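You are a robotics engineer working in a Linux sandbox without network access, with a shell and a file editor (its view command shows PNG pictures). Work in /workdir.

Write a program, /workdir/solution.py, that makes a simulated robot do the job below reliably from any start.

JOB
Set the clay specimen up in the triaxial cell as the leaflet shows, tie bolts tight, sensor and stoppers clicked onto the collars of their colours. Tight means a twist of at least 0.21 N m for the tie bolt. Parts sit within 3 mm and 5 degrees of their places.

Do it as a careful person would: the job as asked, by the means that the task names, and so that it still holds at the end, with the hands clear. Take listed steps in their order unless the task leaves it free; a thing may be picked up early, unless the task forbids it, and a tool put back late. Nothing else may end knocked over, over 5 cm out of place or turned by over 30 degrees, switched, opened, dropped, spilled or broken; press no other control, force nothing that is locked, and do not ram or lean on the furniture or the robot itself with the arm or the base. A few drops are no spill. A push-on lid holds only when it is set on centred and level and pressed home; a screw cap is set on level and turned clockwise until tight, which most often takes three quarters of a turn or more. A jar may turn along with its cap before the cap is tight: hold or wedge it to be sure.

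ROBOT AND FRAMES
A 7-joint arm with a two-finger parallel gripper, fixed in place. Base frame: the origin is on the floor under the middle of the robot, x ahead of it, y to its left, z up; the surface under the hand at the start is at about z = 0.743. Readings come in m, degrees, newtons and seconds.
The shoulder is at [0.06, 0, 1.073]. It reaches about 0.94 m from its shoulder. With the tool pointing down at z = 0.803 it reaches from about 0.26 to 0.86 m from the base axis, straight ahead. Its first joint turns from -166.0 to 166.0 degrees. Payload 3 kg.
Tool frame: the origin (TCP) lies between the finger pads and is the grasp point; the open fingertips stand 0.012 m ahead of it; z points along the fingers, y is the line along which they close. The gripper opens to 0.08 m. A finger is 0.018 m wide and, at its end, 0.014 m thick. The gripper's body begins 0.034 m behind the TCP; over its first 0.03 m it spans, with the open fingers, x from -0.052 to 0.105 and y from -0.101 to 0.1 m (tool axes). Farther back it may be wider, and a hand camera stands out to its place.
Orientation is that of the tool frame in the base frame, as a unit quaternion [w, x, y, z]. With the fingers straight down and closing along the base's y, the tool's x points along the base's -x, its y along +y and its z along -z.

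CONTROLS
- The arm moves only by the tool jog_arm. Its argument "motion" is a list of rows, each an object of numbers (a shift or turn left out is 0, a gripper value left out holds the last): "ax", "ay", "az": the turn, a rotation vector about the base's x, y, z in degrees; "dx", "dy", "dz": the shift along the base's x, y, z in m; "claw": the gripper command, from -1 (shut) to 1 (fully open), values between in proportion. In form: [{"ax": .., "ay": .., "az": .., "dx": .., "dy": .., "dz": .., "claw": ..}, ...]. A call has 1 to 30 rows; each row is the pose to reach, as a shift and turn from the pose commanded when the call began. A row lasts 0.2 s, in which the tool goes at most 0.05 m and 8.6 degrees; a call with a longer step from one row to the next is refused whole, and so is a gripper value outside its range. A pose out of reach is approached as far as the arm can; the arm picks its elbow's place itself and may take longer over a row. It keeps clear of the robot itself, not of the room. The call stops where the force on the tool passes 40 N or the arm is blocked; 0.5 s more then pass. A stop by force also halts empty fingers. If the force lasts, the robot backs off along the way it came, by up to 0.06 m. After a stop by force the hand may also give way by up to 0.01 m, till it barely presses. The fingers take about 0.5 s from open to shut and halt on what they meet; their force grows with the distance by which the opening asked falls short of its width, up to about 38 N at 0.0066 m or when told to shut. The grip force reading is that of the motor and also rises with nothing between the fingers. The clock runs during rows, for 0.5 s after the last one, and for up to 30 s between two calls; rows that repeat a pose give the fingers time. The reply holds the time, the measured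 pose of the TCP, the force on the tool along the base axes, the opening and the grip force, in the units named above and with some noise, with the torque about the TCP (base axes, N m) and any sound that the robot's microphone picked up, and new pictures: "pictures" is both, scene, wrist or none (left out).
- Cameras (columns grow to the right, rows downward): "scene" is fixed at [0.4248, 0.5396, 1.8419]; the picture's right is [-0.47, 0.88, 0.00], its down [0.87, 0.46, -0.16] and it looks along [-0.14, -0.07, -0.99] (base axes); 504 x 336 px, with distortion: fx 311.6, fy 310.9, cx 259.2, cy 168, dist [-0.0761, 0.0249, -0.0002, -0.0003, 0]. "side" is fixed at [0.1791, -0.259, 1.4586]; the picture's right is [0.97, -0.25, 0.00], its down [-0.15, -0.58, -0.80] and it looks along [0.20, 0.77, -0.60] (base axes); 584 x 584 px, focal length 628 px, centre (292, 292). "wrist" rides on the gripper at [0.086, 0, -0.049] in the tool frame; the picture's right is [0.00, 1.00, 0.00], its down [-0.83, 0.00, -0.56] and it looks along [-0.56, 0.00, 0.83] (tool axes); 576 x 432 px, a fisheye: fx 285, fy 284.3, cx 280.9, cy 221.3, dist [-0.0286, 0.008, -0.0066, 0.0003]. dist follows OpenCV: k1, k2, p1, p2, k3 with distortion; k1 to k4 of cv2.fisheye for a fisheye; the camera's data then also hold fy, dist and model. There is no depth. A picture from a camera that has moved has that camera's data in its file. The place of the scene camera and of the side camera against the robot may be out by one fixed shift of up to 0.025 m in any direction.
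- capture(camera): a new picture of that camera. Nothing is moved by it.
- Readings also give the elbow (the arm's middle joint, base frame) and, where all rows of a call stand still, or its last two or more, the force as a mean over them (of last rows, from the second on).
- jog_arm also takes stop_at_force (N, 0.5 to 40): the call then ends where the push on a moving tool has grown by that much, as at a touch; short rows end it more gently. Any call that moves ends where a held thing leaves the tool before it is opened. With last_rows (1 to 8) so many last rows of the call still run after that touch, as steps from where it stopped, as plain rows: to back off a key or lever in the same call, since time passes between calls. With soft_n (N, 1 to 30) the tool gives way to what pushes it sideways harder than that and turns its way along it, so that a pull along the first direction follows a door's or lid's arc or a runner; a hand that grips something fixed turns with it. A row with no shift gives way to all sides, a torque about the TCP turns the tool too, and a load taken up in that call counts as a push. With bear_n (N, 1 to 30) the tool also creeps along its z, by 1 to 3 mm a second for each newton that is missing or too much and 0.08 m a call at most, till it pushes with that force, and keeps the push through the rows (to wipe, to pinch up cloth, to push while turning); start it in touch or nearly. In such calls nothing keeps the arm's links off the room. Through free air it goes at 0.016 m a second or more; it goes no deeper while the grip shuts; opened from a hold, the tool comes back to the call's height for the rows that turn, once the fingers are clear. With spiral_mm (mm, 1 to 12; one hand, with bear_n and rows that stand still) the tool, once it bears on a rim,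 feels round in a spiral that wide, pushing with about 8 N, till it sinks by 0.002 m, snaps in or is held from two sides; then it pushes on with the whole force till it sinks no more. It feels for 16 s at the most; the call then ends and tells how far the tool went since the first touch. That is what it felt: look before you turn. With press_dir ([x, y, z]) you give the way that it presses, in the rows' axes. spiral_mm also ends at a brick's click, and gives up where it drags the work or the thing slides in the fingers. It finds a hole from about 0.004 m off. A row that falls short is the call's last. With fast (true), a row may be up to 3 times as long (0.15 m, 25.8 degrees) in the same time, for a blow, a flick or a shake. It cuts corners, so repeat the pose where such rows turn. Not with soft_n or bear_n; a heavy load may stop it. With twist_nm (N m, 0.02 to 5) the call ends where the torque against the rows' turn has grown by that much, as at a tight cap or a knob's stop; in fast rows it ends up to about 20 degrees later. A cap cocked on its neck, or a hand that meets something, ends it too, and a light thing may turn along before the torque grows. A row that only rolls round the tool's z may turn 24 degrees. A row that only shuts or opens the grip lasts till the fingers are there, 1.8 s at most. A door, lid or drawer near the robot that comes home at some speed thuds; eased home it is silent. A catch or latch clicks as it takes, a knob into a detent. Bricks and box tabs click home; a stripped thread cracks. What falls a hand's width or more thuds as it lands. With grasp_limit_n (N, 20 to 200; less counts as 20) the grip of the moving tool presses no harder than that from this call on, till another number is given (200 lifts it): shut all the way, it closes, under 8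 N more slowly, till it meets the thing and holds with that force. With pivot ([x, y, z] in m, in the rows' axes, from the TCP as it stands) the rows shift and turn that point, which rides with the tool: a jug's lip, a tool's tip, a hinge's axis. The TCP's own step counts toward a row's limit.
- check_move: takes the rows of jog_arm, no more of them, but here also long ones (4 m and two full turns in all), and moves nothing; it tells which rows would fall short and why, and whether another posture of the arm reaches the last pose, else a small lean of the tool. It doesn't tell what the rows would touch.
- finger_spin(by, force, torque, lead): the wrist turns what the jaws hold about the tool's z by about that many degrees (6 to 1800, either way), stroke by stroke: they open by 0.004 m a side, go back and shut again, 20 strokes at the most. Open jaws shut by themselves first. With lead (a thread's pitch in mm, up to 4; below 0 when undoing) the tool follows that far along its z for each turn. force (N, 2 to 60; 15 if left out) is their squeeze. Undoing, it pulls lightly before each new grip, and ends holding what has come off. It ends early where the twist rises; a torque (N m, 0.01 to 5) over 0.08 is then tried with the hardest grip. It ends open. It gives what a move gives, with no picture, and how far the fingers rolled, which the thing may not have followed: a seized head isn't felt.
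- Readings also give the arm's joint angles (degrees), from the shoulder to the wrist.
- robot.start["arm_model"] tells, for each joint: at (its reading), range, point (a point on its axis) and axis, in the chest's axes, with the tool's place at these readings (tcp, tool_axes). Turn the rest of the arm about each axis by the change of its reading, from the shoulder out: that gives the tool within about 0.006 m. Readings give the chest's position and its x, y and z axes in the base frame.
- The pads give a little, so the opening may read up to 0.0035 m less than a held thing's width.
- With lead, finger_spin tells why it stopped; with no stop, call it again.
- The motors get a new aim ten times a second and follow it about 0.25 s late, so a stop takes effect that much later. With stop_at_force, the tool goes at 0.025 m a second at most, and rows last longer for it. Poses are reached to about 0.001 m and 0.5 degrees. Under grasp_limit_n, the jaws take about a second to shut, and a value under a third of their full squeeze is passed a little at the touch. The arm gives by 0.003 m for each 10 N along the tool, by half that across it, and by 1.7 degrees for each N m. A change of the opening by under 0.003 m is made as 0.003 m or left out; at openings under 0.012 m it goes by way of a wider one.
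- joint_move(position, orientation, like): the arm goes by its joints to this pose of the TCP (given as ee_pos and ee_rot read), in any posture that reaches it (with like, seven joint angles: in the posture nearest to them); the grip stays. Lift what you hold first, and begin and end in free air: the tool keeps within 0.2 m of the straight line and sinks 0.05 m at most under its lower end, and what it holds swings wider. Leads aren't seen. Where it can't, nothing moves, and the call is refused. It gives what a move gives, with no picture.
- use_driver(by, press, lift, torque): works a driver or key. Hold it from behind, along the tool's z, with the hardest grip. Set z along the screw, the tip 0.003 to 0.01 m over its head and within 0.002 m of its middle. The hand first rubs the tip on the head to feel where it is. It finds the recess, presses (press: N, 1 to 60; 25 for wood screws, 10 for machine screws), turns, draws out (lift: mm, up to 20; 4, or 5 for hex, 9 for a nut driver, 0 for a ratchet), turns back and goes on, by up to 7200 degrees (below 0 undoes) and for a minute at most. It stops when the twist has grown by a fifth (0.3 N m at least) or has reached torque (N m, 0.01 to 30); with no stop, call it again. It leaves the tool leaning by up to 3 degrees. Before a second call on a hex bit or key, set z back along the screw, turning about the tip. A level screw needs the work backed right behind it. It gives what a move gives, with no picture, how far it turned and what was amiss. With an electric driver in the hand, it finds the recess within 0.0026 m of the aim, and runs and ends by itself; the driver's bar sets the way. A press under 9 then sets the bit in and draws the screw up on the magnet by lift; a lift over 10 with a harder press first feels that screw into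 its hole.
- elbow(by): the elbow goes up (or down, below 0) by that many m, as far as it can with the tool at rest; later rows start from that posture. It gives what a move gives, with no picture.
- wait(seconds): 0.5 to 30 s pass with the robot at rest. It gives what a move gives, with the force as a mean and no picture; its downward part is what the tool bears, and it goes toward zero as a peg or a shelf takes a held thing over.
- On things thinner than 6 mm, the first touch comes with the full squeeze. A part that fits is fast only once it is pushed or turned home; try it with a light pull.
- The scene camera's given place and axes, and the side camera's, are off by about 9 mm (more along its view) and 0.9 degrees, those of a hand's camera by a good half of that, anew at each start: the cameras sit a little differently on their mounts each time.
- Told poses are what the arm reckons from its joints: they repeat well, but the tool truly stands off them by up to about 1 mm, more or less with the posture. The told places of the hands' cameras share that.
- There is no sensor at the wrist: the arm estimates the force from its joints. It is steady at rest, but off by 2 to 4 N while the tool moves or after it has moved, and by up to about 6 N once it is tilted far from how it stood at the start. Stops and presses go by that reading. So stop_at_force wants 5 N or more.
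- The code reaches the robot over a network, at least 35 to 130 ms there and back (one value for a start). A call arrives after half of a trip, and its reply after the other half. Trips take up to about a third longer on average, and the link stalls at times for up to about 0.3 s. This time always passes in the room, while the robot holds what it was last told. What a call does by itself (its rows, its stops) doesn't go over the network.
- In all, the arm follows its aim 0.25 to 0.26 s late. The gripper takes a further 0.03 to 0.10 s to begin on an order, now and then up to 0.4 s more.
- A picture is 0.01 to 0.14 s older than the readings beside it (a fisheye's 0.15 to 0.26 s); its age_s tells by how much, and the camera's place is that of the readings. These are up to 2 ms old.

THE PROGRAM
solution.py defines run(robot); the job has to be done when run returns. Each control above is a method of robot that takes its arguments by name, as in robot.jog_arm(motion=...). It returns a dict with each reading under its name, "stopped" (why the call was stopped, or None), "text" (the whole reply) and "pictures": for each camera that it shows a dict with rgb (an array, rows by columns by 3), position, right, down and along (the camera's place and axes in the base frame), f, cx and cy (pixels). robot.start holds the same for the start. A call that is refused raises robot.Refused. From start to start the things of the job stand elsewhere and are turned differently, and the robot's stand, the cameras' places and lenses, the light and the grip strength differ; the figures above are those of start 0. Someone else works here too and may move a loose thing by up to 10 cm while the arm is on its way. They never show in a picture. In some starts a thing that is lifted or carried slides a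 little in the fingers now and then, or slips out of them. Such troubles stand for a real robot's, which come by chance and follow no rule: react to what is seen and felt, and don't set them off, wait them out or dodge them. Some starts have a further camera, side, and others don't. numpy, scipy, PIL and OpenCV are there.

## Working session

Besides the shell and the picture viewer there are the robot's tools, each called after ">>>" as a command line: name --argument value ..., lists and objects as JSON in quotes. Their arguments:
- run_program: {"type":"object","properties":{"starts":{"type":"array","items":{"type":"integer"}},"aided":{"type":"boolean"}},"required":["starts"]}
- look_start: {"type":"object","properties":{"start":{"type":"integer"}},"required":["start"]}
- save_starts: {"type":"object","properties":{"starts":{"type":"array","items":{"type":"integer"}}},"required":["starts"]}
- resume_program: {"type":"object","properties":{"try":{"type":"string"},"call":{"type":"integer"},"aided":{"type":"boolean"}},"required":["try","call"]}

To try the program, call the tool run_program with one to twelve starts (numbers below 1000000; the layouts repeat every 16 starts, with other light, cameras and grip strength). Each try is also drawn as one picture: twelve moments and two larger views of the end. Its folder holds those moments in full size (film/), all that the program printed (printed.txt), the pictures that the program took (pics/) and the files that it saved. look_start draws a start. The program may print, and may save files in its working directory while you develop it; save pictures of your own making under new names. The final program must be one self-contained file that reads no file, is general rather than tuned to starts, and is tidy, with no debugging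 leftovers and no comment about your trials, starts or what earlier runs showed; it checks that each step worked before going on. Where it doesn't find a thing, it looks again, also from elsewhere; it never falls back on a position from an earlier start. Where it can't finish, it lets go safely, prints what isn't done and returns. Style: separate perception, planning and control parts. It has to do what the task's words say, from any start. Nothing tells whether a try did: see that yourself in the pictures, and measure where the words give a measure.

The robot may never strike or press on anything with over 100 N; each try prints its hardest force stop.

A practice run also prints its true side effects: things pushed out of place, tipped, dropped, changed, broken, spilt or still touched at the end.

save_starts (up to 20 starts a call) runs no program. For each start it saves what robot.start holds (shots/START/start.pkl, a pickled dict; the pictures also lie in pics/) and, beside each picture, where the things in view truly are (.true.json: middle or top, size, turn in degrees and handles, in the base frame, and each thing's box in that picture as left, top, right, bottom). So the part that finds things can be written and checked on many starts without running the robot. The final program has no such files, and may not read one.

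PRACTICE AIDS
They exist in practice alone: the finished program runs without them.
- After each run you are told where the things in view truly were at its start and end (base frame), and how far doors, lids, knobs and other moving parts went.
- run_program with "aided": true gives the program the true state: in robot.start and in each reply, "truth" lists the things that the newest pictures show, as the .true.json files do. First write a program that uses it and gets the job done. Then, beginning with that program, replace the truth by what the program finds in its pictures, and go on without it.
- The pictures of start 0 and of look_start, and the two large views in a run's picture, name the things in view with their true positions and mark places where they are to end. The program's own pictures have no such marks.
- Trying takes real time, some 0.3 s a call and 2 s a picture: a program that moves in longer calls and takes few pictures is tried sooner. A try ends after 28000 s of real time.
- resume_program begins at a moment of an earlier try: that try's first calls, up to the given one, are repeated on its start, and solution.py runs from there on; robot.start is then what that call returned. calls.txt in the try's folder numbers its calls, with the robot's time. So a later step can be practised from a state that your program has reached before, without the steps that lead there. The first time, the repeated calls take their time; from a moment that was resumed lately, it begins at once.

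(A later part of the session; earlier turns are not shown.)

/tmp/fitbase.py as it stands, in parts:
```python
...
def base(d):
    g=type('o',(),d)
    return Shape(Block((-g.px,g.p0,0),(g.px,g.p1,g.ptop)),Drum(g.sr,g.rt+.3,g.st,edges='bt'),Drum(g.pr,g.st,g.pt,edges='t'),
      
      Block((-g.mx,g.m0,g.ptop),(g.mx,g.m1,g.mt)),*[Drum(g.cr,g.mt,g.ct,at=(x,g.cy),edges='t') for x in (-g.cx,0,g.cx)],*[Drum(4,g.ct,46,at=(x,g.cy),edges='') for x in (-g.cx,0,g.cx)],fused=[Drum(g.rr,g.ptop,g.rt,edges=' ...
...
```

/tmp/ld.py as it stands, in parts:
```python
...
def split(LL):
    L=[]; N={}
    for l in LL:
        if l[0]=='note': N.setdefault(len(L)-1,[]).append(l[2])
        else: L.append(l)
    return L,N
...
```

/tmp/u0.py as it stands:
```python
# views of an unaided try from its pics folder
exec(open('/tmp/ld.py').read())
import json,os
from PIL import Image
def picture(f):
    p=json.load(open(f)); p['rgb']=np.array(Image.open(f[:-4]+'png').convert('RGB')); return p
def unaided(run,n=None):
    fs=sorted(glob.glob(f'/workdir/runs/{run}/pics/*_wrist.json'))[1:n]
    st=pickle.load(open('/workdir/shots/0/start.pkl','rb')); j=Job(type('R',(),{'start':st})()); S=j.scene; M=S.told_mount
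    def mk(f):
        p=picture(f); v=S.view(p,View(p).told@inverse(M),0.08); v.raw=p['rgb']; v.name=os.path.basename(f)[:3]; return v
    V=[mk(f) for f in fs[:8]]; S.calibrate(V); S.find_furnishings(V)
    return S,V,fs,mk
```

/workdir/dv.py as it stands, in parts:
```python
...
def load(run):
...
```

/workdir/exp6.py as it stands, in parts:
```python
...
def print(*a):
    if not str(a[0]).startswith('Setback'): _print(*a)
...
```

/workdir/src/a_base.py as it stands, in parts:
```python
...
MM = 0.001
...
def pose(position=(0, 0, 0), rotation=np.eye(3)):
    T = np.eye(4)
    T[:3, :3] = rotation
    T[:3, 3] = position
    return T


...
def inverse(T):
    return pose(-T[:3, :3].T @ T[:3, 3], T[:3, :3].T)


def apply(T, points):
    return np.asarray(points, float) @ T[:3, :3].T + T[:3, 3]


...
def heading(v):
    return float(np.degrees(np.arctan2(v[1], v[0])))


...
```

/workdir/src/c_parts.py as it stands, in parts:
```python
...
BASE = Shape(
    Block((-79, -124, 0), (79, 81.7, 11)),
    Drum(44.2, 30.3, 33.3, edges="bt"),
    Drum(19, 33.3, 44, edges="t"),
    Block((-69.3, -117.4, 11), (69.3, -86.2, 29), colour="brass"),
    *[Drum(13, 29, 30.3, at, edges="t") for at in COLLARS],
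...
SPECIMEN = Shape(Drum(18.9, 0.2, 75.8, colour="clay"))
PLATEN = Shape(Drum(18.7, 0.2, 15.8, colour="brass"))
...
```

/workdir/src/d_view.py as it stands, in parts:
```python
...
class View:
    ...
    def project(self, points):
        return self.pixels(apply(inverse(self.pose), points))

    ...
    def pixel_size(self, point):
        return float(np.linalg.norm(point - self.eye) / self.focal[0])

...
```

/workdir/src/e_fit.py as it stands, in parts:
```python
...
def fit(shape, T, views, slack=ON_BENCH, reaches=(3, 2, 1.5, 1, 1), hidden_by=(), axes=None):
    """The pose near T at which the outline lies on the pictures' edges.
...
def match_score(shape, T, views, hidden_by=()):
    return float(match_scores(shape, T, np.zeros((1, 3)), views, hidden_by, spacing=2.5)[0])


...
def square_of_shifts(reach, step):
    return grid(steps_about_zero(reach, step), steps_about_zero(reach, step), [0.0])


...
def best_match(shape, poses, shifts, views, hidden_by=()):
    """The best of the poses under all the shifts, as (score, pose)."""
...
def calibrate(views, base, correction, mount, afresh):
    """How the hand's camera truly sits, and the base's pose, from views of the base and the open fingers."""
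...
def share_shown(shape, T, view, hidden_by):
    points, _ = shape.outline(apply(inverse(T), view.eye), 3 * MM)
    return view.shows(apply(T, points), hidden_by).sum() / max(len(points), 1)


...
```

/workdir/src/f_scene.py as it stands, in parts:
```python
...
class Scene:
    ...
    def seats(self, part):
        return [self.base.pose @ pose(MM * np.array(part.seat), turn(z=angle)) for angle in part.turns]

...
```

>>> run_program --starts '[95,96,97,98,99,100,101,102,103,104,105,106]'

```text
start 95: the program ran to its end; ended at 1865 s after 685 calls; force stops 0; side effects: none; picture: runs/036_start95/film.png
truly, at the start (base frame, m): porous disc middle [0.534, 0.404, 0.755], turned 34.0 degrees; clay specimen middle [0.286, 0.407, 0.768], turned 177.0 degrees; porous disc middle [0.576, 0.342, 0.755], turned 34.0 degrees; top platen middle [0.225, 0.669, 0.738], turned -170.0 degrees; cell wall middle [0.301, 0.815, 0.795], turned -146.0 degrees; cell head middle [0.118, 0.768, 0.751], turned -57.0 degrees; loading piston middle [0.778, 0.286, 0.775], turned 81.0 degrees; steel ball middle [0.615, 0.284, 0.763], turned 34.0 degrees; tie bolt middle [0.602, 0.419, 0.828], turned 34.0 degrees; tie bolt middle [0.636, 0.369, 0.828], turned 34.0 degrees; tie bolt middle [0.669, 0.32, 0.828], turned 34.0 degrees; blue stopper middle [0.443, 0.303, 0.741], turned 14.0 degrees; pressure sensor middle [0.339, 0.355, 0.741], turned 81.0 degrees; red stopper middle [0.439, 0.211, 0.741], turned 159.0 degrees; parts holder middle [0.605, 0.349, 0.753], turned -56.0 degrees; cell base middle [0.403, 0.535, 0.753], turned -55.0 degrees
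truly, at the end (base frame, m): porous disc middle [0.421, 0.548, 0.778], turned 20.0 degrees; clay specimen middle [0.421, 0.548, 0.82], turned -116.0 degrees; porous disc middle [0.421, 0.548, 0.861], turned 70.0 degrees; top platen middle [0.421, 0.548, 0.872], turned 71.0 degrees; cell wall middle [0.421, 0.548, 0.826], turned -36.0 degrees; cell head middle [0.429, 0.554, 0.908], turned -55.0 degrees; loading piston middle [0.421, 0.548, 0.924], turned 160.0 degrees; steel ball middle [0.421, 0.549, 0.975], turned 23.0 degrees; tie bolt middle [0.471, 0.583, 0.837], turned -73.0 degrees; tie bolt middle [0.364, 0.574, 0.837], turned 86.0 degrees; tie bolt middle [0.426, 0.486, 0.837], turned 65.0 degrees; blue stopper middle [0.309, 0.529, 0.781], turned -145.0 degrees; pressure sensor middle [0.337, 0.489, 0.788], turned -100.0 degrees; red stopper middle [0.366, 0.448, 0.781], turned -69.0 degrees; cell base middle [0.403, 0.535, 0.753], turned -55.0 degrees
The cell is set up.

start 96: the program ran to its end; ended at 1846 s after 695 calls; force stops 0; side effects: none; picture: runs/036_start96/film.png
truly, at the start (base frame, m): porous disc middle [0.556, 0.432, 0.768], turned 51.0 degrees; clay specimen middle [0.083, 0.642, 0.781], turned 117.0 degrees; porous disc middle [0.614, 0.384, 0.768], turned 51.0 degrees; top platen middle [0.005, 0.747, 0.751], turned 106.0 degrees; cell wall middle [0.208, 0.68, 0.808], turned -30.0 degrees; cell head middle [0.118, 0.816, 0.764], turned -39.0 degrees; loading piston middle [0.384, 0.214, 0.787], turned 72.0 degrees; steel ball middle [0.669, 0.34, 0.775], turned 51.0 degrees; tie bolt middle [0.617, 0.466, 0.841], turned 51.0 degrees; tie bolt middle [0.664, 0.428, 0.841], turned 51.0 degrees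; tie bolt middle [0.71, 0.39, 0.841], turned 51.0 degrees; blue stopper middle [0.226, 0.442, 0.754], turned -19.0 degrees; pressure sensor middle [0.316, 0.36, 0.754], turned -45.0 degrees; red stopper middle [0.157, 0.548, 0.754], turned 16.0 degrees
truly, at the end (base frame, m): porous disc middle [0.366, 0.561, 0.791], turned -96.0 degrees; clay specimen middle [0.367, 0.562, 0.832], turned -87.0 degrees; porous disc middle [0.367, 0.562, 0.873], turned -111.0 degrees; top platen middle [0.367, 0.562, 0.884], turned -166.0 degrees; cell wall middle [0.367, 0.561, 0.839], turned 54.0 degrees; cell head middle [0.374, 0.567, 0.921], turned -50.0 degrees; loading piston middle [0.367, 0.562, 0.937], turned 67.0 degrees; steel ball middle [0.367, 0.562, 0.987], turned 130.0 degrees; tie bolt middle [0.414, 0.601, 0.85], turned -70.0 degrees; tie bolt middle [0.308, 0.583, 0.849], turned -93.0 degrees; tie bolt middle [0.377, 0.5, 0.849], turned 113.0 degrees; blue stopper middle [0.256, 0.535, 0.794], turned -127.0 degrees; pressure sensor middle [0.288, 0.496, 0.801], turned -104.0 degrees; red stopper middle [0.32, 0.458, 0.794], turned -72.0 degrees; cell base middle [0.35, 0.548, 0.766], turned -50.0 degrees
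The cell is set up.

start 97: the program ran to its end; ended at 2142 s after 830 calls; force stops 0; side effects: none; picture: runs/036_start97/film.png
truly, at the start (base frame, m): porous disc middle [0.746, -0.217, 0.757], turned -11.0 degrees; clay specimen middle [0.599, 0.224, 0.77], turned 172.0 degrees; porous disc middle [0.732, -0.29, 0.757], turned -11.0 degrees; top platen middle [0.844, 0.339, 0.74], turned -160.0 degrees; cell wall middle [0.784, 0.209, 0.797], turned 156.0 degrees; cell head middle [0.64, 0.355, 0.753], turned 91.0 degrees; loading piston middle [0.513, -0.183, 0.777], turned 55.0 degrees; steel ball middle [0.718, -0.359, 0.764], turned -11.0 degrees; tie bolt middle [0.805, -0.254, 0.83], turned -11.0 degrees; tie bolt middle [0.794, -0.313, 0.83], turned -11.0 degrees; tie bolt middle [0.782, -0.372, 0.83], turned -11.0 degrees; blue stopper middle [0.54, -0.006, 0.743], turned 63.0 degrees; pressure sensor middle [0.496, -0.266, 0.743], turned 0.0 degrees; red stopper middle [0.661, -0.172, 0.743], turned 151.0 degrees
truly, at the end (base frame, m): porous disc middle [0.733, 0.023, 0.78], turned -172.0 degrees; clay specimen middle [0.735, 0.022, 0.821], turned 135.0 degrees; porous disc middle [0.735, 0.022, 0.862], turned -156.0 degrees; top platen middle [0.737, 0.021, 0.874], turned -19.0 degrees; cell wall middle [0.735, 0.023, 0.828], turned -136.0 degrees; cell head middle [0.73, 0.032, 0.91], turned 23.0 degrees; loading piston middle [0.735, 0.022, 0.926], turned 144.0 degrees; steel ball middle [0.734, 0.022, 0.977], turned 53.0 degrees; tie bolt middle [0.796, 0.015, 0.839], turned 110.0 degrees; tie bolt middle [0.711, 0.08, 0.839], turned 10.0 degrees; tie bolt middle [0.697, -0.027, 0.839], turned 21.0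 degrees; blue stopper middle [0.64, 0.085, 0.783], turned 143.0 degrees; pressure sensor middle [0.633, 0.036, 0.79], turned 119.0 degrees; red stopper middle [0.627, -0.014, 0.783], turned -138.0 degrees; cell base middle [0.713, 0.025, 0.755], turned -97.0 degrees
Setback while trying to set the pressure sensor in: the pressure sensor slipped out of the fingers.
Setback while trying to set the pressure sensor in: the red stopper had left its place.
Setback while trying to set the red stopper in: the red stopper had left its place.
Setback while trying to set the red stopper in: the red stopper had left its place.
The cell is set up.

start 98: the program ran to its end; ended at 1946 s after 746 calls; force stops 0; side effects: none; picture: runs/036_start98/film.png
truly, at the start (base frame, m): porous disc middle [0.672, 0.273, 0.756], turned 8.0 degrees; clay specimen middle [0.393, 0.783, 0.769], turned -135.0 degrees; porous disc middle [0.682, 0.199, 0.756], turned 8.0 degrees; top platen middle [0.375, 0.533, 0.739], turned -112.0 degrees; cell wall middle [0.46, 0.64, 0.796], turned -129.0 degrees; cell head middle [0.254, 0.734, 0.752], turned 23.0 degrees; loading piston middle [0.723, 0.062, 0.786], turned 116.0 degrees; steel ball middle [0.691, 0.129, 0.764], turned 8.0 degrees; tie bolt middle [0.74, 0.257, 0.829], turned 8.0 degrees; tie bolt middle [0.748, 0.197, 0.829], turned 8.0 degrees; tie bolt middle [0.756, 0.138, 0.829], turned 8.0 degrees; blue stopper middle [0.477, 0.31, 0.742], turned -85.0 degrees; pressure sensor middle [0.536, 0.346, 0.742], turned -151.0 degrees; red stopper middle [0.534, 0.188, 0.742], turned 43.0 degrees; parts holder middle [0.711, 0.193, 0.754], turned -82.0 degrees
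truly, at the end (base frame, m): porous disc middle [0.578, 0.502, 0.779], turned 109.0 degrees; clay specimen middle [0.579, 0.501, 0.82], turned -162.0 degrees; porous disc middle [0.579, 0.503, 0.862], turned -129.0 degrees; top platen middle [0.579, 0.502, 0.873], turned -143.0 degrees; cell wall middle [0.578, 0.502, 0.827], turned -62.0 degrees; cell head middle [0.586, 0.508, 0.909], turned -56.0 degrees; loading piston middle [0.578, 0.503, 0.925], turned -120.0 degrees; steel ball middle [0.579, 0.503, 0.976], turned -147.0 degrees; tie bolt middle [0.629, 0.536, 0.838], turned -179.0 degrees; tie bolt middle [0.522, 0.53, 0.838], turned 76.0 degrees; tie bolt middle [0.581, 0.44, 0.838], turned 40.0 degrees; blue stopper middle [0.465, 0.488, 0.782], turned -126.0 degrees; pressure sensor middle [0.492, 0.446, 0.789], turned -104.0 degrees; red stopper middle [0.52, 0.404, 0.782], turned -71.0 degrees; cell base middle [0.56, 0.49, 0.754], turned -57.0 degrees
The cell is set up.

start 99: the program ran to its end; ended at 1399 s after 499 calls; force stops 0; side effects: none; picture: runs/036_start99/film.png
truly, at the start (base frame, m): porous disc middle [0.565, 0.464, 0.771], turned 40.0 degrees; clay specimen middle [0.274, 0.433, 0.783], turned 114.0 degrees; porous disc middle [0.613, 0.407, 0.771], turned 40.0 degrees; top platen middle [0.203, 0.649, 0.753], turned -148.0 degrees; cell wall middle [0.265, 0.731, 0.81], turned -135.0 degrees; cell head middle [0.114, 0.84, 0.766], turned -143.0 degrees; loading piston middle [0.428, 0.413, 0.79], turned 75.0 degrees; steel ball middle [0.658, 0.353, 0.778], turned 40.0 degrees; tie bolt middle [0.631, 0.487, 0.844], turned 40.0 degrees; tie bolt middle [0.67, 0.441, 0.844], turned 40.0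 degrees; tie bolt middle [0.708, 0.395, 0.844], turned 40.0 degrees; blue stopper middle [0.455, 0.342, 0.756], turned 55.0 degrees; pressure sensor middle [0.362, 0.311, 0.756], turned 167.0 degrees; red stopper middle [0.481, 0.204, 0.756], turned 83.0 degrees
truly, at the end (base frame, m): porous disc middle [0.377, 0.585, 0.794], turned 119.0 degrees; clay specimen middle [0.377, 0.583, 0.835], turned 66.0 degrees; porous disc middle [0.377, 0.583, 0.876], turned -108.0 degrees; top platen middle [0.378, 0.584, 0.887], turned 31.0 degrees; cell wall middle [0.292, 0.658, 0.824], turned -139.0 degrees; cell head middle [0.114, 0.84, 0.766], turned -143.0 degrees; loading piston middle [0.428, 0.413, 0.79], turned 75.0 degrees; steel ball middle [0.658, 0.353, 0.778], turned 40.0 degrees; tie bolt middle [0.631, 0.487, 0.844], turned 40.0 degrees; tie bolt middle [0.67, 0.441, 0.844], turned 40.0 degrees; tie bolt middle [0.708, 0.395, 0.844], turned 40.0 degrees; blue stopper middle [0.455, 0.342, 0.756], turned 55.0 degrees; pressure sensor middle [0.362, 0.311, 0.756], turned 167.0 degrees; red stopper middle [0.481, 0.204, 0.756], turned 83.0 degrees; cell base middle [0.362, 0.569, 0.768], turned -47.0 degrees
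Setback while trying to set the cell wall in: the cell wall slipped out of the fingers.
Setback while trying to check the cell: the cell wall was not found.
Setback while trying to check the cell: the cell wall was not found.
Setback while trying to set the cell wall in: the cell wall had left its place.
Setback while trying to check the cell: the cell wall was not found.
Setback while trying to check the cell: the cell wall was not found.
Setback while trying to check the cell: the cell wall was not found.
Setback while trying to set the cell wall in: the cell wall had left its place.
Setback while trying to check the cell: the cell wall was not found.
Gave up: 8 tries to check the cell failed.
Not done: check the cell; set the cell wall in; set the cell head in; set the tie bolt 1 in; set the tie bolt 2 in; set the tie bolt 3 in; tighten tie bolt 1 to 0.1 N m; tighten tie bolt 2 to 0.1 N m; tighten tie bolt 3 to 0.1 N m; tighten tie bolt 1 to 0.25 N m; tighten tie bolt 2 to 0.25 N m; tighten tie bolt 3 to 0.25 N m; tighten tie bolt 1 to 0.38 N m; tighten tie bolt 2 to 0.38 N m; tighten tie bolt 3 to 0.38 N m; set the loading piston in; set the steel ball in; set the blue stopper in; set the pressure sensor in; set the red stopper in.

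start 100: the program ran to its end; ended at 1788 s after 671 calls; force stops 0; side effects: none; picture: runs/036_start100/film.png
truly, at the start (base frame, m): porous disc middle [0.591, 0.495, 0.765], turned 46.0 degrees; clay specimen middle [0.194, 0.739, 0.777], turned 139.0 degrees; porous disc middle [0.645, 0.443, 0.765], turned 46.0 degrees; top platen middle [0.379, 0.42, 0.747], turned 32.0 degrees; cell wall middle [0.311, 0.785, 0.804], turned 59.0 degrees; cell head middle [0.028, 0.827, 0.76], turned 133.0 degrees; loading piston middle [0.473, 0.471, 0.784], turned -1.0 degrees; steel ball middle [0.696, 0.394, 0.772], turned 46.0 degrees; tie bolt middle [0.655, 0.525, 0.838], turned 46.0 degrees; tie bolt middle [0.698, 0.483, 0.838], turned 46.0 degrees; tie bolt middle [0.741, 0.441, 0.838], turned 46.0 degrees; blue stopper middle [0.476, 0.539, 0.75], turned 113.0 degrees; pressure sensor middle [0.462, 0.33, 0.75], turned 118.0 degrees; red stopper middle [0.326, 0.503, 0.75], turned 0.0 degrees
truly, at the end (base frame, m): porous disc middle [0.412, 0.657, 0.788], turned 77.0 degrees; clay specimen middle [0.412, 0.658, 0.829], turned 94.0 degrees; porous disc middle [0.412, 0.658, 0.87], turned 74.0 degrees; top platen middle [0.412, 0.657, 0.881], turned -26.0 degrees; cell wall middle [0.412, 0.656, 0.835], turned 44.0 degrees; cell head middle [0.402, 0.659, 0.917], turned 75.0 degrees; loading piston middle [0.412, 0.657, 0.933], turned 0.0 degrees; steel ball middle [0.413, 0.657, 0.984], turned 61.0 degrees; tie bolt middle [0.455, 0.701, 0.846], turned 31.0 degrees; tie bolt middle [0.351, 0.673, 0.846], turned 55.0 degrees; tie bolt middle [0.428, 0.597, 0.846], turned 143.0 degrees; blue stopper middle [0.304, 0.619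, 0.791], turned -134.0 degrees; pressure sensor middle [0.34, 0.584, 0.798], turned -89.0 degrees; red stopper middle [0.375, 0.549, 0.791], turned -74.0 degrees; cell base middle [0.396, 0.642, 0.762], turned -45.0 degrees
The cell is set up.

start 101: the program ran to its end; ended at 1916 s after 733 calls; force stops 0; side effects: none; picture: runs/036_start101/film.png
truly, at the start (base frame, m): porous disc middle [0.45, 0.587, 0.763], turned 60.0 degrees; clay specimen middle [-0.118, 0.62, 0.775], turned -64.0 degrees; porous disc middle [0.515, 0.55, 0.763], turned 60.0 degrees; top platen middle [0.007, 0.563, 0.745], turned 133.0 degrees; cell wall middle [0.117, 0.748, 0.802], turned 145.0 degrees; cell head middle [-0.046, 0.772, 0.758], turned -50.0 degrees; loading piston middle [0.253, 0.366, 0.782], turned 62.0 degrees; steel ball middle [0.576, 0.515, 0.77], turned 60.0 degrees; tie bolt middle [0.504, 0.631, 0.836], turned 60.0 degrees; tie bolt middle [0.556, 0.601, 0.836], turned 60.0 degrees; tie bolt middle [0.608, 0.572, 0.836], turned 60.0 degrees; blue stopper middle [0.47, 0.344, 0.748], turned 55.0 degrees; pressure sensor middle [0.182, 0.475, 0.748], turned -158.0 degrees; red stopper middle [0.405, 0.484, 0.748], turned -100.0 degrees
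truly, at the end (base frame, m): porous disc middle [0.234, 0.646, 0.786], turned 117.0 degrees; clay specimen middle [0.234, 0.645, 0.827], turned -66.0 degrees; porous disc middle [0.234, 0.645, 0.868], turned 88.0 degrees; top platen middle [0.234, 0.645, 0.879], turned 102.0 degrees; cell wall middle [0.234, 0.645, 0.833], turned 159.0 degrees; cell head middle [0.238, 0.636, 0.915], turned -153.0 degrees; loading piston middle [0.234, 0.645, 0.931], turned 180.0 degrees; steel ball middle [0.233, 0.645, 0.982], turned 87.0 degrees; tie bolt middle [0.266, 0.697, 0.844], turned -153.0 degrees; tie bolt middle [0.172, 0.647, 0.844], turned 23.0 degrees; tie bolt middle [0.263, 0.59, 0.844], turned 151.0 degrees; blue stopper middle [0.137, 0.585, 0.789], turned -108.0 degrees; pressure sensor middle [0.179, 0.558, 0.796], turned -88.0 degrees; red stopper middle [0.222, 0.531, 0.789], turned -58.0 degrees; cell base middle [0.222, 0.626, 0.76], turned -32.0 degrees
The cell is set up.

start 102: the program ran to its end; ended at 1945 s after 688 calls; force stops 0; side effects: none; picture: runs/036_start102/film.png
truly, at the start (base frame, m): porous disc middle [0.505, -0.443, 0.774], turned -33.0 degrees; clay specimen middle [0.412, -0.318, 0.787], turned 30.0 degrees; porous disc middle [0.464, -0.506, 0.774], turned -33.0 degrees; top platen middle [0.744, 0.105, 0.757], turned -164.0 degrees; cell wall middle [0.925, 0.019, 0.814], turned 49.0 degrees; cell head middle [0.72, -0.064, 0.77], turned -92.0 degrees; loading piston middle [0.38, -0.382, 0.793], turned -47.0 degrees; steel ball middle [0.426, -0.565, 0.781], turned -33.0 degrees; tie bolt middle [0.546, -0.5, 0.847], turned -33.0 degrees; tie bolt middle [0.513, -0.55, 0.847], turned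 -33.0 degrees; tie bolt middle [0.481, -0.6, 0.847], turned -33.0 degrees; blue stopper middle [0.576, -0.351, 0.76], turned -49.0 degrees; pressure sensor middle [0.438, -0.196, 0.76], turned 24.0 degrees; red stopper middle [0.49, -0.132, 0.76], turned 19.0 degrees; parts holder middle [0.482, -0.53, 0.771], turned -123.0 degrees; cell base middle [0.621, -0.239, 0.772], turned -123.0 degrees
truly, at the end (base frame, m): porous disc middle [0.64, -0.25, 0.797], turned 27.0 degrees; clay specimen middle [0.64, -0.251, 0.838], turned -154.0 degrees; porous disc middle [0.639, -0.251, 0.879], turned 147.0 degrees; top platen middle [0.639, -0.251, 0.89], turned -122.0 degrees; cell wall middle [0.638, -0.25, 0.845], turned 0.0 degrees; cell head middle [0.647, -0.255, 0.927], turned -123.0 degrees; loading piston middle [0.639, -0.25, 0.943], turned 35.0 degrees; steel ball middle [0.64, -0.25, 0.993], turned -20.0 degrees; tie bolt middle [0.691, -0.284, 0.856], turned 169.0 degrees; tie bolt middle [0.642, -0.189, 0.856], turned 61.0 degrees; tie bolt middle [0.584, -0.279, 0.856], turned 4.0 degrees; blue stopper middle [0.58, -0.153, 0.8], turned 98.0 degrees; pressure sensor middle [0.553, -0.195, 0.807], turned 178.0 degrees; red stopper middle [0.526, -0.237, 0.8], turned -138.0 degrees; cell base middle [0.621, -0.239, 0.772], turned -123.0 degrees
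The cell is set up.

start 103: the program ran to its end; ended at 1809 s after 660 calls; force stops 0; side effects: none; picture: runs/036_start103/film.png
truly, at the start (base frame, m): porous disc middle [0.567, 0.302, 0.759], turned 37.0 degrees; clay specimen middle [0.208, 0.571, 0.772], turned 5.0 degrees; porous disc middle [0.613, 0.243, 0.759], turned 37.0 degrees; top platen middle [0.437, 0.287, 0.742], turned 47.0 degrees; cell wall middle [0.395, 0.682, 0.799], turned 123.0 degrees; cell head middle [0.238, 0.749, 0.755], turned 39.0 degrees; loading piston middle [0.806, 0.312, 0.778], turned 73.0 degrees; steel ball middle [0.655, 0.187, 0.766], turned 37.0 degrees; tie bolt middle [0.634, 0.322, 0.832], turned 37.0 degrees; tie bolt middle [0.671, 0.274, 0.832], turned 37.0 degrees; tie bolt middle [0.707, 0.227, 0.832], turned 37.0 degrees; blue stopper middle [0.295, 0.372, 0.745], turned 13.0 degrees; pressure sensor middle [0.474, 0.112, 0.745], turned -175.0 degrees; red stopper middle [0.444, 0.181, 0.745], turned -34.0 degrees; parts holder middle [0.641, 0.252, 0.756], turned -53.0 degrees; cell base middle [0.429, 0.483, 0.757], turned -57.0 degrees
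truly, at the end (base frame, m): porous disc middle [0.447, 0.495, 0.782], turned -115.0 degrees; clay specimen middle [0.448, 0.495, 0.823], turned 37.0 degrees; porous disc middle [0.447, 0.495, 0.864], turned -117.0 degrees; top platen middle [0.447, 0.496, 0.875], turned -27.0 degrees; cell wall middle [0.447, 0.494, 0.83], turned -113.0 degrees; cell head middle [0.438, 0.499, 0.912], turned 62.0 degrees; loading piston middle [0.447, 0.494, 0.928], turned -133.0 degrees; steel ball middle [0.447, 0.495, 0.979], turned -19.0 degrees; tie bolt middle [0.499, 0.527, 0.841], turned -140.0 degrees; tie bolt middle [0.392, 0.523, 0.841], turned -97.0 degrees; tie bolt middle [0.449, 0.432, 0.841], turned 87.0 degrees; blue stopper middle [0.334, 0.482, 0.785], turned -148.0 degrees; pressure sensor middle [0.361, 0.439, 0.792], turned -103.0 degrees; red stopper middle [0.387, 0.397, 0.785], turned -72.0 degrees; cell base middle [0.429, 0.483, 0.757], turned -58.0 degrees
The cell is set up.

start 104: the program ran to its end; ended at 1860 s after 707 calls; force stops 0; side effects: none; picture: runs/036_start104/film.png
truly, at the start (base frame, m): porous disc middle [0.58, 0.483, 0.762], turned 43.0 degrees; clay specimen middle [0.156, 0.564, 0.775], turned -145.0 degrees; porous disc middle [0.631, 0.428, 0.762], turned 43.0 degrees; top platen middle [0.109, 0.62, 0.745], turned 157.0 degrees; cell wall middle [0.233, 0.684, 0.802], turned -78.0 degrees; cell head middle [0.106, 0.83, 0.758], turned 17.0 degrees; loading piston middle [0.26, 0.467, 0.781], turned 43.0 degrees; steel ball middle [0.678, 0.376, 0.769], turned 43.0 degrees; tie bolt middle [0.645, 0.509, 0.835], turned 43.0 degrees; tie bolt middle [0.686, 0.464, 0.835], turned 43.0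 degrees; tie bolt middle [0.726, 0.42, 0.835], turned 42.0 degrees; blue stopper middle [0.478, 0.238, 0.748], turned -6.0 degrees; pressure sensor middle [0.392, 0.294, 0.748], turned -169.0 degrees; red stopper middle [0.377, 0.418, 0.748], turned 95.0 degrees
truly, at the end (base frame, m): porous disc middle [0.374, 0.583, 0.785], turned -99.0 degrees; clay specimen middle [0.374, 0.583, 0.826], turned -123.0 degrees; porous disc middle [0.376, 0.58, 0.867], turned -113.0 degrees; top platen middle [0.378, 0.58, 0.878], turned 135.0 degrees; cell wall middle [0.373, 0.585, 0.833], turned -127.0 degrees; cell head middle [0.38, 0.59, 0.915], turned -50.0 degrees; loading piston middle [0.373, 0.584, 0.931], turned 10.0 degrees; steel ball middle [0.374, 0.584, 0.981], turned 96.0 degrees; tie bolt middle [0.42, 0.624, 0.844], turned -78.0 degrees; tie bolt middle [0.314, 0.606, 0.843], turned 33.0 degrees; tie bolt middle [0.383, 0.523, 0.843], turned 74.0 degrees; blue stopper middle [0.262, 0.558, 0.788], turned -126.0 degrees; pressure sensor middle [0.294, 0.519, 0.795], turned -95.0 degrees; red stopper middle [0.326, 0.481, 0.788], turned -70.0 degrees; cell base middle [0.356, 0.57, 0.76], turned -50.0 degrees
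Setback while trying to set the lower porous disc in: the lower porous disc slipped out of the fingers.
The cell is set up.

start 105: the program ran to its end; ended at 2028 s after 763 calls; force stops 0; side effects: none; picture: runs/036_start105/film.png
truly, at the start (base frame, m): porous disc middle [0.625, 0.519, 0.775], turned 20.0 degrees; clay specimen middle [0.322, 0.778, 0.788], turned -51.0 degrees; porous disc middle [0.651, 0.449, 0.775], turned 20.0 degrees; top platen middle [0.106, 0.636, 0.758], turned 151.0 degrees; cell wall middle [0.246, 0.691, 0.815], turned 43.0 degrees; cell head middle [0.152, 0.834, 0.771], turned -13.0 degrees; loading piston middle [0.545, 0.592, 0.794], turned 21.0 degrees; steel ball middle [0.676, 0.383, 0.782], turned 20.0 degrees; tie bolt middle [0.695, 0.518, 0.848], turned 20.0 degrees; tie bolt middle [0.716, 0.462, 0.848], turned 20.0 degrees; tie bolt middle [0.737, 0.406, 0.848], turned 20.0 degrees; blue stopper middle [0.443, 0.34, 0.761], turned -146.0 degrees; pressure sensor middle [0.614, 0.277, 0.761], turned -97.0 degrees; red stopper middle [0.214, 0.513, 0.761], turned 66.0 degrees
truly, at the end (base frame, m): porous disc middle [0.401, 0.618, 0.798], turned 135.0 degrees; clay specimen middle [0.401, 0.616, 0.839], turned 111.0 degrees; porous disc middle [0.402, 0.617, 0.88], turned -120.0 degrees; top platen middle [0.401, 0.617, 0.891], turned 1.0 degrees; cell wall middle [0.401, 0.617, 0.846], turned 173.0 degrees; cell head middle [0.408, 0.623, 0.928], turned -45.0 degrees; loading piston middle [0.401, 0.616, 0.944], turned 171.0 degrees; steel ball middle [0.402, 0.617, 0.994], turned 71.0 degrees; tie bolt middle [0.445, 0.66, 0.856], turned -43.0 degrees; tie bolt middle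 [0.342, 0.633, 0.856], turned -39.0 degrees; tie bolt middle [0.417, 0.557, 0.857], turned 110.0 degrees; blue stopper middle [0.294, 0.581, 0.801], turned -103.0 degrees; pressure sensor middle [0.329, 0.545, 0.808], turned -102.0 degrees; red stopper middle [0.364, 0.51, 0.801], turned -72.0 degrees; cell base middle [0.386, 0.602, 0.773], turned -45.0 degrees
The cell is set up.

start 106: the program ran to its end; ended at 1840 s after 725 calls; force stops 0; side effects: none; picture: runs/036_start106/film.png
truly, at the start (base frame, m): porous disc middle [0.628, -0.214, 0.775], turned -29.0 degrees; clay specimen middle [0.586, 0.099, 0.788], turned 26.0 degrees; porous disc middle [0.592, -0.28, 0.775], turned -29.0 degrees; top platen middle [0.668, 0.233, 0.758], turned 82.0 degrees; cell wall middle [0.808, 0.135, 0.815], turned 78.0 degrees; cell head middle [0.873, 0.279, 0.771], turned -126.0 degrees; loading piston middle [0.502, -0.283, 0.794], turned 90.0 degrees; steel ball middle [0.558, -0.341, 0.782], turned -29.0 degrees; tie bolt middle [0.673, -0.268, 0.848], turned -29.0 degrees; tie bolt middle [0.643, -0.32, 0.848], turned -29.0 degrees; tie bolt middle [0.615, -0.373, 0.848], turned -29.0 degrees; blue stopper middle [0.526, -0.204, 0.761], turned 174.0 degrees; pressure sensor middle [0.452, -0.111, 0.761], turned -78.0 degrees; red stopper middle [0.528, -0.048, 0.761], turned -169.0 degrees; cell base middle [0.693, -0.059, 0.773], turned -120.0 degrees
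truly, at the end (base frame, m): porous disc middle [0.711, -0.07, 0.798], turned 1.0 degrees; clay specimen middle [0.712, -0.07, 0.839], turned 147.0 degrees; porous disc middle [0.712, -0.07, 0.88], turned 1.0 degrees; top platen middle [0.712, -0.07, 0.891], turned 142.0 degrees; cell wall middle [0.712, -0.071, 0.846], turned 107.0 degrees; cell head middle [0.711, -0.06, 0.928], turned 0.0 degrees; loading piston middle [0.711, -0.07, 0.944], turned -166.0 degrees; steel ball middle [0.712, -0.07, 0.995], turned 0.0 degrees; tie bolt middle [0.765, -0.102, 0.857], turned -1.0 degrees; tie bolt middle [0.711, -0.008, 0.857], turned -155.0 degrees; tie bolt middle [0.657, -0.101, 0.857], turned -4.0 degrees; blue stopper middle [0.648, 0.025, 0.801], turned 93.0 degrees; pressure sensor middle [0.623, -0.019, 0.808], turned -165.0 degrees; red stopper middle [0.598, -0.062, 0.801], turned -124.0 degrees; cell base middle [0.692, -0.059, 0.773], turned -120.0 degrees
The cell is set up.
```

```bash
cd /workdir
sed -i "s|fs=sorted(glob.glob(f'/workdir/runs/{run}/pics/\*_wrist.json'))\[1:n\]|fs=sorted(glob.glob(f'/workdir/runs/{run}/pics/*_wrist.json'),key=lambda f:int(os.path.basename(f).split('_')[0]))[1:n]|" /tmp/u0.py
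cat > /tmp/w1.py <<'E'
exec(open('/tmp/u0.py').read())
S,V,fs,mk=unaided(sys.argv[1])
B=S.base.pose; print(B[:3,3])
o=[]
for f in fs[8:]:
    p=json.load(open(f)); e=apply(inverse(B),np.array(p['position'])); a=np.array(p['along'])@B[:3,:3]
    if np.hypot(*e[:2])<.2:
        q=e+.18*a
        o.append('%s:%d,%d,%d%s'%(os.path.basename(f).split('_')[0],*(e/MM),'*%d'%(q[2]/MM) if np.hypot(*q[:2])<.004 else ''))
print(' '.join(o))
E
python3 /tmp/w1.py 036_start104
```

```text
[0.374 0.582 0.737]
043:124,-101,242 071:99,-62,199 073:4,-123,199 075:-95,-70,199 078:189,-49,244 082:194,3,187 084:194,3,68 088:193,3,67 090:193,4,82 097:109,51,242 100:97,-69,243 102:-13,-120,242 104:-112,-49,242 107:112,-90,267 110:74,-35,135 112:73,-35,105 116:73,-35,105 118:73,-35,117 121:57,62,137 123:56,63,120 126:57,62,114 134:-70,-74,199*51 136:74,-68,200*51 155:73,-41,194 157:72,-41,177 159:72,-41,172 167:-69,-74,263*114 169:73,-68,263*114 189:-28,89,203 191:-28,89,190 194:-29,89,184 201:-69,-74,282*133 204:74,-68,282*133 222:-41,-75,227 224:-42,-74,214 226:-42,-74,207 234:-69,-75,294*146 236:75,-68,294 238:-78,-161,337 253:-67,-69,332 255:-68,-69,335 257:-66,-69,329 266:-69,-74,301*152 268:75,-68,300 286:-24,-88,255 288:-25,-88,237 290:-25,-88,232 298:-69,-75,339*191 300:74,-68,340*191 303:94,108,398 326:-29,143,422 328:-29,144,406 330:-29,143,399 341:-69,-13,347 343:74,-6,348 345:174,79,397 367:-110,-95,421 370:-110,-93,409 372:-111,-94,403 382:-123,-106,347 384:20,-99,347 407:102,-103,421 410:103,-103,406 412:102,-103,400 422:-15,-105,347 424:128,-98,346 427:29,-17,288 433:-87,60,247 438:-85,47,244 442:80,39,242 446:-3,-99,288 452:-140,-25,246 457:-137,-54,242 461:28,-12,241 465:84,-110,288 470:-33,-32,246 475:-31,-47,242 479:133,-57,241 483:30,-16,282 487:19,-20,241 492:-107,-97,282 496:19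,8,241 500:104,-99,282 504:93,-105,242 507:29,-17,281 512:5,-22,241 516:-107,-97,282 520:29,-30,240 524:119,-83,281 528:112,-92,241 537:111,-121,234 553:-20,-81,359 555:-21,-81,342 557:-21,-81,337 570:-69,-75,383*235 572:74,-68,383*234 595:69,-48,332 597:69,-47,315 599:69,-48,309 606:-69,-75,397*248 608:74,-69,396*248 632:-22,-198,64 634:-23,-198,58 637:-22,-198,52 653:41,-186,244 676:71,-173,71 678:72,-172,67 681:71,-171,59 703:65,-27,252 710:120,-96,162 712:119,-95,112 715:118,-95,111 717:117,-94,125 741:147,-124,64 743:146,-125,57 747:146,-125,50 759:-34,-192,245 764:-69,-75,397*248 766:73,-68,397*248
```

```bash
cd /workdir && grep -n "def sheet" -A12 dv.py; grep -n "def draw" -A14 dv.py replay.py; cat > /tmp/w2.py <<'E'
exec(open('/tmp/u0.py').read())
S,V,fs,mk=unaided(sys.argv[1]); F={int(os.path.basename(f).split('_')[0]):f for f in fs}
B=S.base.pose; ims=[]
for n in map(int,sys.argv[2:]):
    v=mk(F[n]); c=v.project(apply(B,(0,0,.125))); r=int(.05/v.pixel_size(apply(B,(0,0,.125))))
    im=cv2.getRectSubPix(v.raw,(2*r,2*r),tuple(map(float,c))); im=np.ascontiguousarray(cv2.resize(im,(300,300),interpolation=cv2.INTER_CUBIC)[::-1,::-1]); cv2.putText(im,str(n),(5,20),0,.7,(255,255,0),2); ims.append(im)
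while len(ims)%4: ims.append(ims[0]*0)
Image.fromarray(np.vstack([np.hstack(ims[i:i+4]) for i in range(0,len(ims),4)])).save('/workdir/tmp/a.png')
E
python3 /tmp/w2.py 036_start104 201 204 234 236 266 268 253 257 286 290 653 759
```

```text
3:def sheet(ims,cols,name,scale=1):
4-    ims=[cv2.resize(np.ascontiguousarray(i),None,fx=scale,fy=scale,interpolation=cv2.INTER_CUBIC if scale>1 else cv2.INTER_AREA) for i in ims]
5-    h=max(i.shape[0] for i in ims); w=max(i.shape[1] for i in ims)
6-    rows=(len(ims)+cols-1)//cols; S=np.zeros((rows*h,cols*w,3),np.uint8)
7-    for k,i in enumerate(ims): S[k//cols*h:k//cols*h+i.shape[0],k%cols*w:k%cols*w+i.shape[1]]=i if i.ndim==3 else i[...,None]
8-    cv2.imwrite(f'/workdir/tmp/{name}.png',S[:,:,::-1])
9-def load(run):
10-    if isinstance(run,int): run=glob.glob(f'/workdir/runs/{run:03d}_*')[0]
11-    L=[]
12-    with open(run+'/log.pkl','rb') as f:
13-        while True:
14-            try: n,kw,r=pickle.load(f)
15-            except EOFError: break
dv.py:20:def draw(view,rgb,items,scale=3,pad=14,box=None,gain=1.0,hidden=()):
dv.py-21-    im=cv2.resize(np.clip(rgb*gain,0,255).astype(np.uint8),None,fx=scale,fy=scale,interpolation=cv2.INTER_CUBIC); allp=[]
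dv.py-22-    for k,(shape,T) in enumerate(items):
dv.py-23-        Ti=np.linalg.inv(T); P,_=shape.outline(Ti[:3,:3]@view.eye+Ti[:3,3],2.5*view.pixel_size(T[:3,3])); P=P@T[:3,:3].T+T[:3,3]
dv.py-24-        allp.append(view.project(P)); uv=view.project(P[view.shows(P,hidden)])
dv.py-25-        for u in (uv+0.5)*scale-0.5: cv2.circle(im,(int(round(u[0])),int(round(u[1]))),0 if scale<3 else 1,[(0,255,0),(255,0,255),(255,255,0),(0,255,255)][k%4],-1)
dv.py-26-    if box=='all': return im[::-1,::-1]
dv.py-27-    a=np.vstack(allp); lo=np.maximum(a.min(0)-pad,0)*scale; hi=np.maximum((a.max(0)+pad)*scale,lo+5)
dv.py-28-    im=im[int(lo[1]):int(hi[1]),int(lo[0]):int(hi[0])][::-1,::-1]
dv.py-29-    return im if im.size else np.zeros((5,5,3),np.uint8)
dv.py-30-def truths(L):
dv.py-31-    d={}
dv.py-32-    for n,k,r in L:
dv.py-33-        if isinstance(r,dict):
dv.py-34-            t=r.get('truth') or []
```

View /workdir/tmp/a.png

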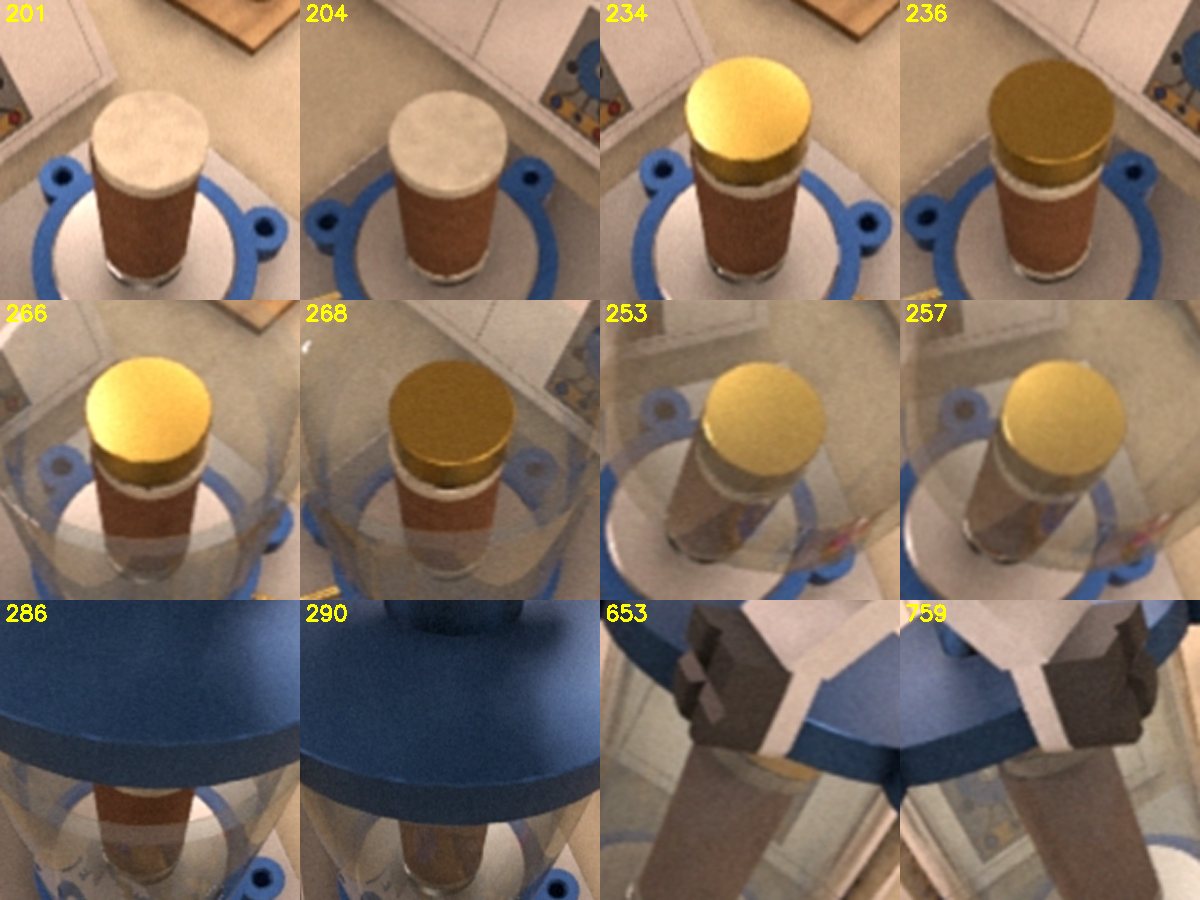

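```bash
cd /workdir && cat jolt.py | head -30; cat > /tmp/w3.py <<'E'
exec(open('/tmp/u0.py').read())
S,V,fs,mk=unaided(sys.argv[1]); F={int(os.path.basename(f).split('_')[0]):f for f in fs}
a,b=map(int,sys.argv[2:4])
S.calibrate([mk(F[n]) for n in F if a<=n<=b]); B=S.base.pose
for p in S.parts[:9]: p.pose=S.seats(p)[0]
spec=S.parts[1]
for n in F:
    if n<int(sys.argv[4]): continue
    v=mk(F[n]); pt=apply(B,(0,0,.09))
    if v.pixel_size(pt)>1.1*MM: continue
    o=[(p.shape,p.pose) for p in S.parts[:9]]
    sb=share_shown(BASE,B,v,o); ss=share_shown(SPECIMEN,spec.pose,v,[x for x in o if x[0] is not SPECIMEN]); sp=share_shown(PLATEN,S.parts[3].pose,v,[x for x in o if x[0] is not PLATEN])
    if sp>.25: print(n,'%.2f %.2f %.2f px %.2f'%(sb,ss,sp,v.pixel_size(pt)/MM),(apply(inverse(B),v.eye)/MM).round())
E
python3 /tmp/w3.py 036_start104 60 75 295
```

```text
# changes of the stack after the wall is on, and final offsets from the true axis (by the bolts)
exec(open('/tmp/ld.py').read())
for a in sys.argv[1].split(','):
 for d in runs(int(a)):
  last={}; n=-1; step=''; on=False; out=[]; cur={}; bolts=None
  with open(d+'/log.pkl','rb') as f:
    while True:
      try: k,kw,r=pickle.load(f)
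      except EOFError: break
      if k=='note':
        if r[0]=='step':
            step=r[1]; on|='wall' in step
            if r[3][0]['things']['cell base'][0]: o=np.array(r[3][0]['things']['cell base'][0])[:3,3]
        continue
      n+=1
      if not on or not isinstance(r,dict) or not r.get('truth'): continue
      ch=[]
      b=[x['centre'] for x in r['truth'] if x['name']=='tie bolt' and x['centre'][2]-o[2]<.109 and np.linalg.norm(x['centre'][:2]-o[:2])<.07]
      if len(b)==3: bolts=np.mean(b,0)[:2]/MM
      for x in r['truth']:
        p=np.array(x['centre'])/MM
        if np.hypot(*(p-o/MM)[:2])<30 and x['name'] in 'porous disc,clay specimen,top platen,cell base':
            k=x['name'].split()[1][0]+(str(int(p[2]-o[2]/MM>100)) if 'disc' in x['name'] else ''); cur[k]=p[:2]
            if k in last and np.abs(last[k]-p).max()>1.1: ch.append('%s%s'%(k,(p-last[k]).round().astype(int)[:2])); last[k]=p
            last.setdefault(k,p)
      if ch: out.append('%d %s: %s'%(n,step[:22],' '.join(ch)))
  print(d.split('/')[-1],bolts is not None and {k:round(float(np.linalg.norm(v-bolts)),1) for k,v in cur.items() if k!='b'},' | '.join(out))
629 0.87 0.42 0.33 px 0.72 [ -21. -204.   77.]
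632 0.82 0.37 0.32 px 0.70 [ -26. -196.   63.]
634 0.80 0.34 0.39 px 0.70 [ -27. -196.   57.]
676 0.88 0.39 0.29 px 0.66 [  67. -174.   71.]
678 0.88 0.37 0.32 px 0.66 [  68. -172.   66.]
```

```bash
cd /workdir; cat > /tmp/w4.py <<'E'
exec(open('/tmp/u0.py').read())
S,V,fs,mk=unaided(sys.argv[1]); F={int(os.path.basename(f).split('_')[0]):f for f in fs}
a,b=map(int,sys.argv[2:4])
S.calibrate([mk(F[n]) for n in F if a<=n<=b]); B0=B=S.base.pose
out=[]
for n in F:
    if n<int(sys.argv[4]): continue
    v=mk(F[n]); pt=apply(B,(0,0,.09))
    if v.pixel_size(pt)>1.2*MM: continue
    S.base.pose=B
    for p in S.parts[:6]: p.pose=S.seats(p)[0]
    o=[(p.shape,p.pose) for p in S.parts[:6]]
    if share_shown(BASE,B,v,o)<.3: continue
    T=fit(BASE,B,[v],reaches=(5,3,2,1.5,1,1),hidden_by=o); sc=match_score(BASE,T,[v],o)
    if sc<.4: continue
    B=T; d=inverse(B0)@T; s='%d: base %.1f,%.1f,%.1f'%(n,*(d[:2,3]/MM),heading(d[:3,0]))
    oo=[x for x in o if x[0] is not SPECIMEN]; P=B@pose((0,0,.0503))
    if share_shown(SPECIMEN,P,v,oo)>.3:
        _,Q=best_match(SPECIMEN,[P],square_of_shifts(.004,.0005),[v],oo); Q=fit(SPECIMEN,Q,[v],hidden_by=oo); s+=' spec %.1f,%.1f'%tuple((inverse(B)@Q)[:2,3]/MM)
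    out.append(s)
print('\n'.join(out))
E
python3 /tmp/w4.py 036_start104 60 75 230
```

```text
234: base 0.1,-0.0,0.2
236: base 0.6,-0.2,-0.1
238: base 0.1,0.2,0.1
241: base -0.4,-0.1,-0.1
243: base -0.6,-0.2,-0.1
247: base -0.8,-0.3,-0.1
249: base -0.6,-0.1,-0.1
253: base -0.1,-0.0,0.4
255: base 0.2,0.4,0.4
257: base -0.3,0.2,0.4
266: base -0.0,-0.1,0.3
268: base 0.4,-0.1,-0.1
286: base -0.2,0.3,0.2
288: base -0.3,0.3,0.3
290: base -0.4,0.1,0.4
298: base -0.0,-0.1,0.4
300: base 0.9,-0.2,-0.1
330: base 1.1,-1.1,0.1
341: base 0.1,0.4,0.2
343: base 0.5,0.1,-0.2
372: base 0.4,0.2,0.2
382: base 0.3,-0.0,0.2
384: base 0.2,-0.2,0.1
412: base 0.7,-0.3,-0.2
422: base 0.3,-0.2,0.2
424: base 0.9,-0.0,-0.2
433: base 0.2,-0.2,-0.0
438: base 0.2,-0.1,0.1
442: base 0.6,-0.1,-0.1
446: base 0.4,-0.0,-0.1
452: base 0.2,-0.4,0.1
457: base 0.2,0.1,0.2
465: base 0.7,-0.2,-0.1
475: base 0.4,0.3,-0.0
479: base 0.8,0.0,-0.1
492: base 0.1,0.0,0.2
500: base 0.5,-0.3,-0.1
504: base 0.2,-0.4,0.1
516: base -0.1,-0.3,0.3
524: base 0.4,-0.5,0.0
528: base 0.2,-0.1,0.1
535: base -0.2,-0.3,0.4 spec 1.9,0.6
537: base 0.3,-0.5,0.2 spec 2.8,-0.9
541: base -0.1,-0.6,0.3 spec 3.9,-7.2
553: base 0.2,-0.2,0.4
555: base 0.2,-0.1,0.3
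557: base 0.1,-0.0,0.3
570: base -0.1,-0.1,0.5
572: base 0.9,-0.5,-0.0
595: base 0.5,-0.7,0.1
597: base 0.5,-0.5,0.0
599: base 0.3,-0.5,0.1
606: base -0.1,-0.2,0.6
608: base 1.0,-0.7,-0.0
629: base -1.4,2.8,-0.0 spec 2.5,-0.3
632: base -0.7,3.4,-0.0 spec 1.8,-0.6
634: base -1.1,4.0,0.1 spec 2.3,-1.5
637: base -1.0,3.8,-0.6
651: base 0.3,-0.3,0.3 spec 2.9,1.8
653: base 0.2,-0.5,0.2 spec 1.8,1.5
674: base -2.6,1.6,0.3 spec 2.4,0.1
676: base -2.4,1.4,0.4 spec 1.7,1.4
678: base -2.4,1.4,0.3 spec 1.8,1.3
681: base -2.2,1.8,0.3 spec 1.5,1.4
696: base 0.2,-0.3,0.4 spec 2.3,1.4
698: base 0.5,-0.3,0.2 spec 1.6,0.8
710: base -2.0,0.8,0.2
712: base -2.0,0.9,0.2
715: base -1.8,0.7,0.2
717: base -1.8,0.8,0.2
739: base -1.8,0.3,0.2 spec 0.1,1.5
741: base -1.5,0.4,0.4 spec 11.9,-7.2
743: base -1.7,0.2,0.4 spec 12.1,-7.1
747: base -1.6,-0.7,0.5 spec 11.7,-5.9
759: base 0.2,-0.1,0.4 spec 0.8,-4.3
761: base 0.6,-0.7,0.2 spec 1.3,1.1
764: base -0.0,-0.2,0.6
766: base 0.7,-0.8,-0.1
```

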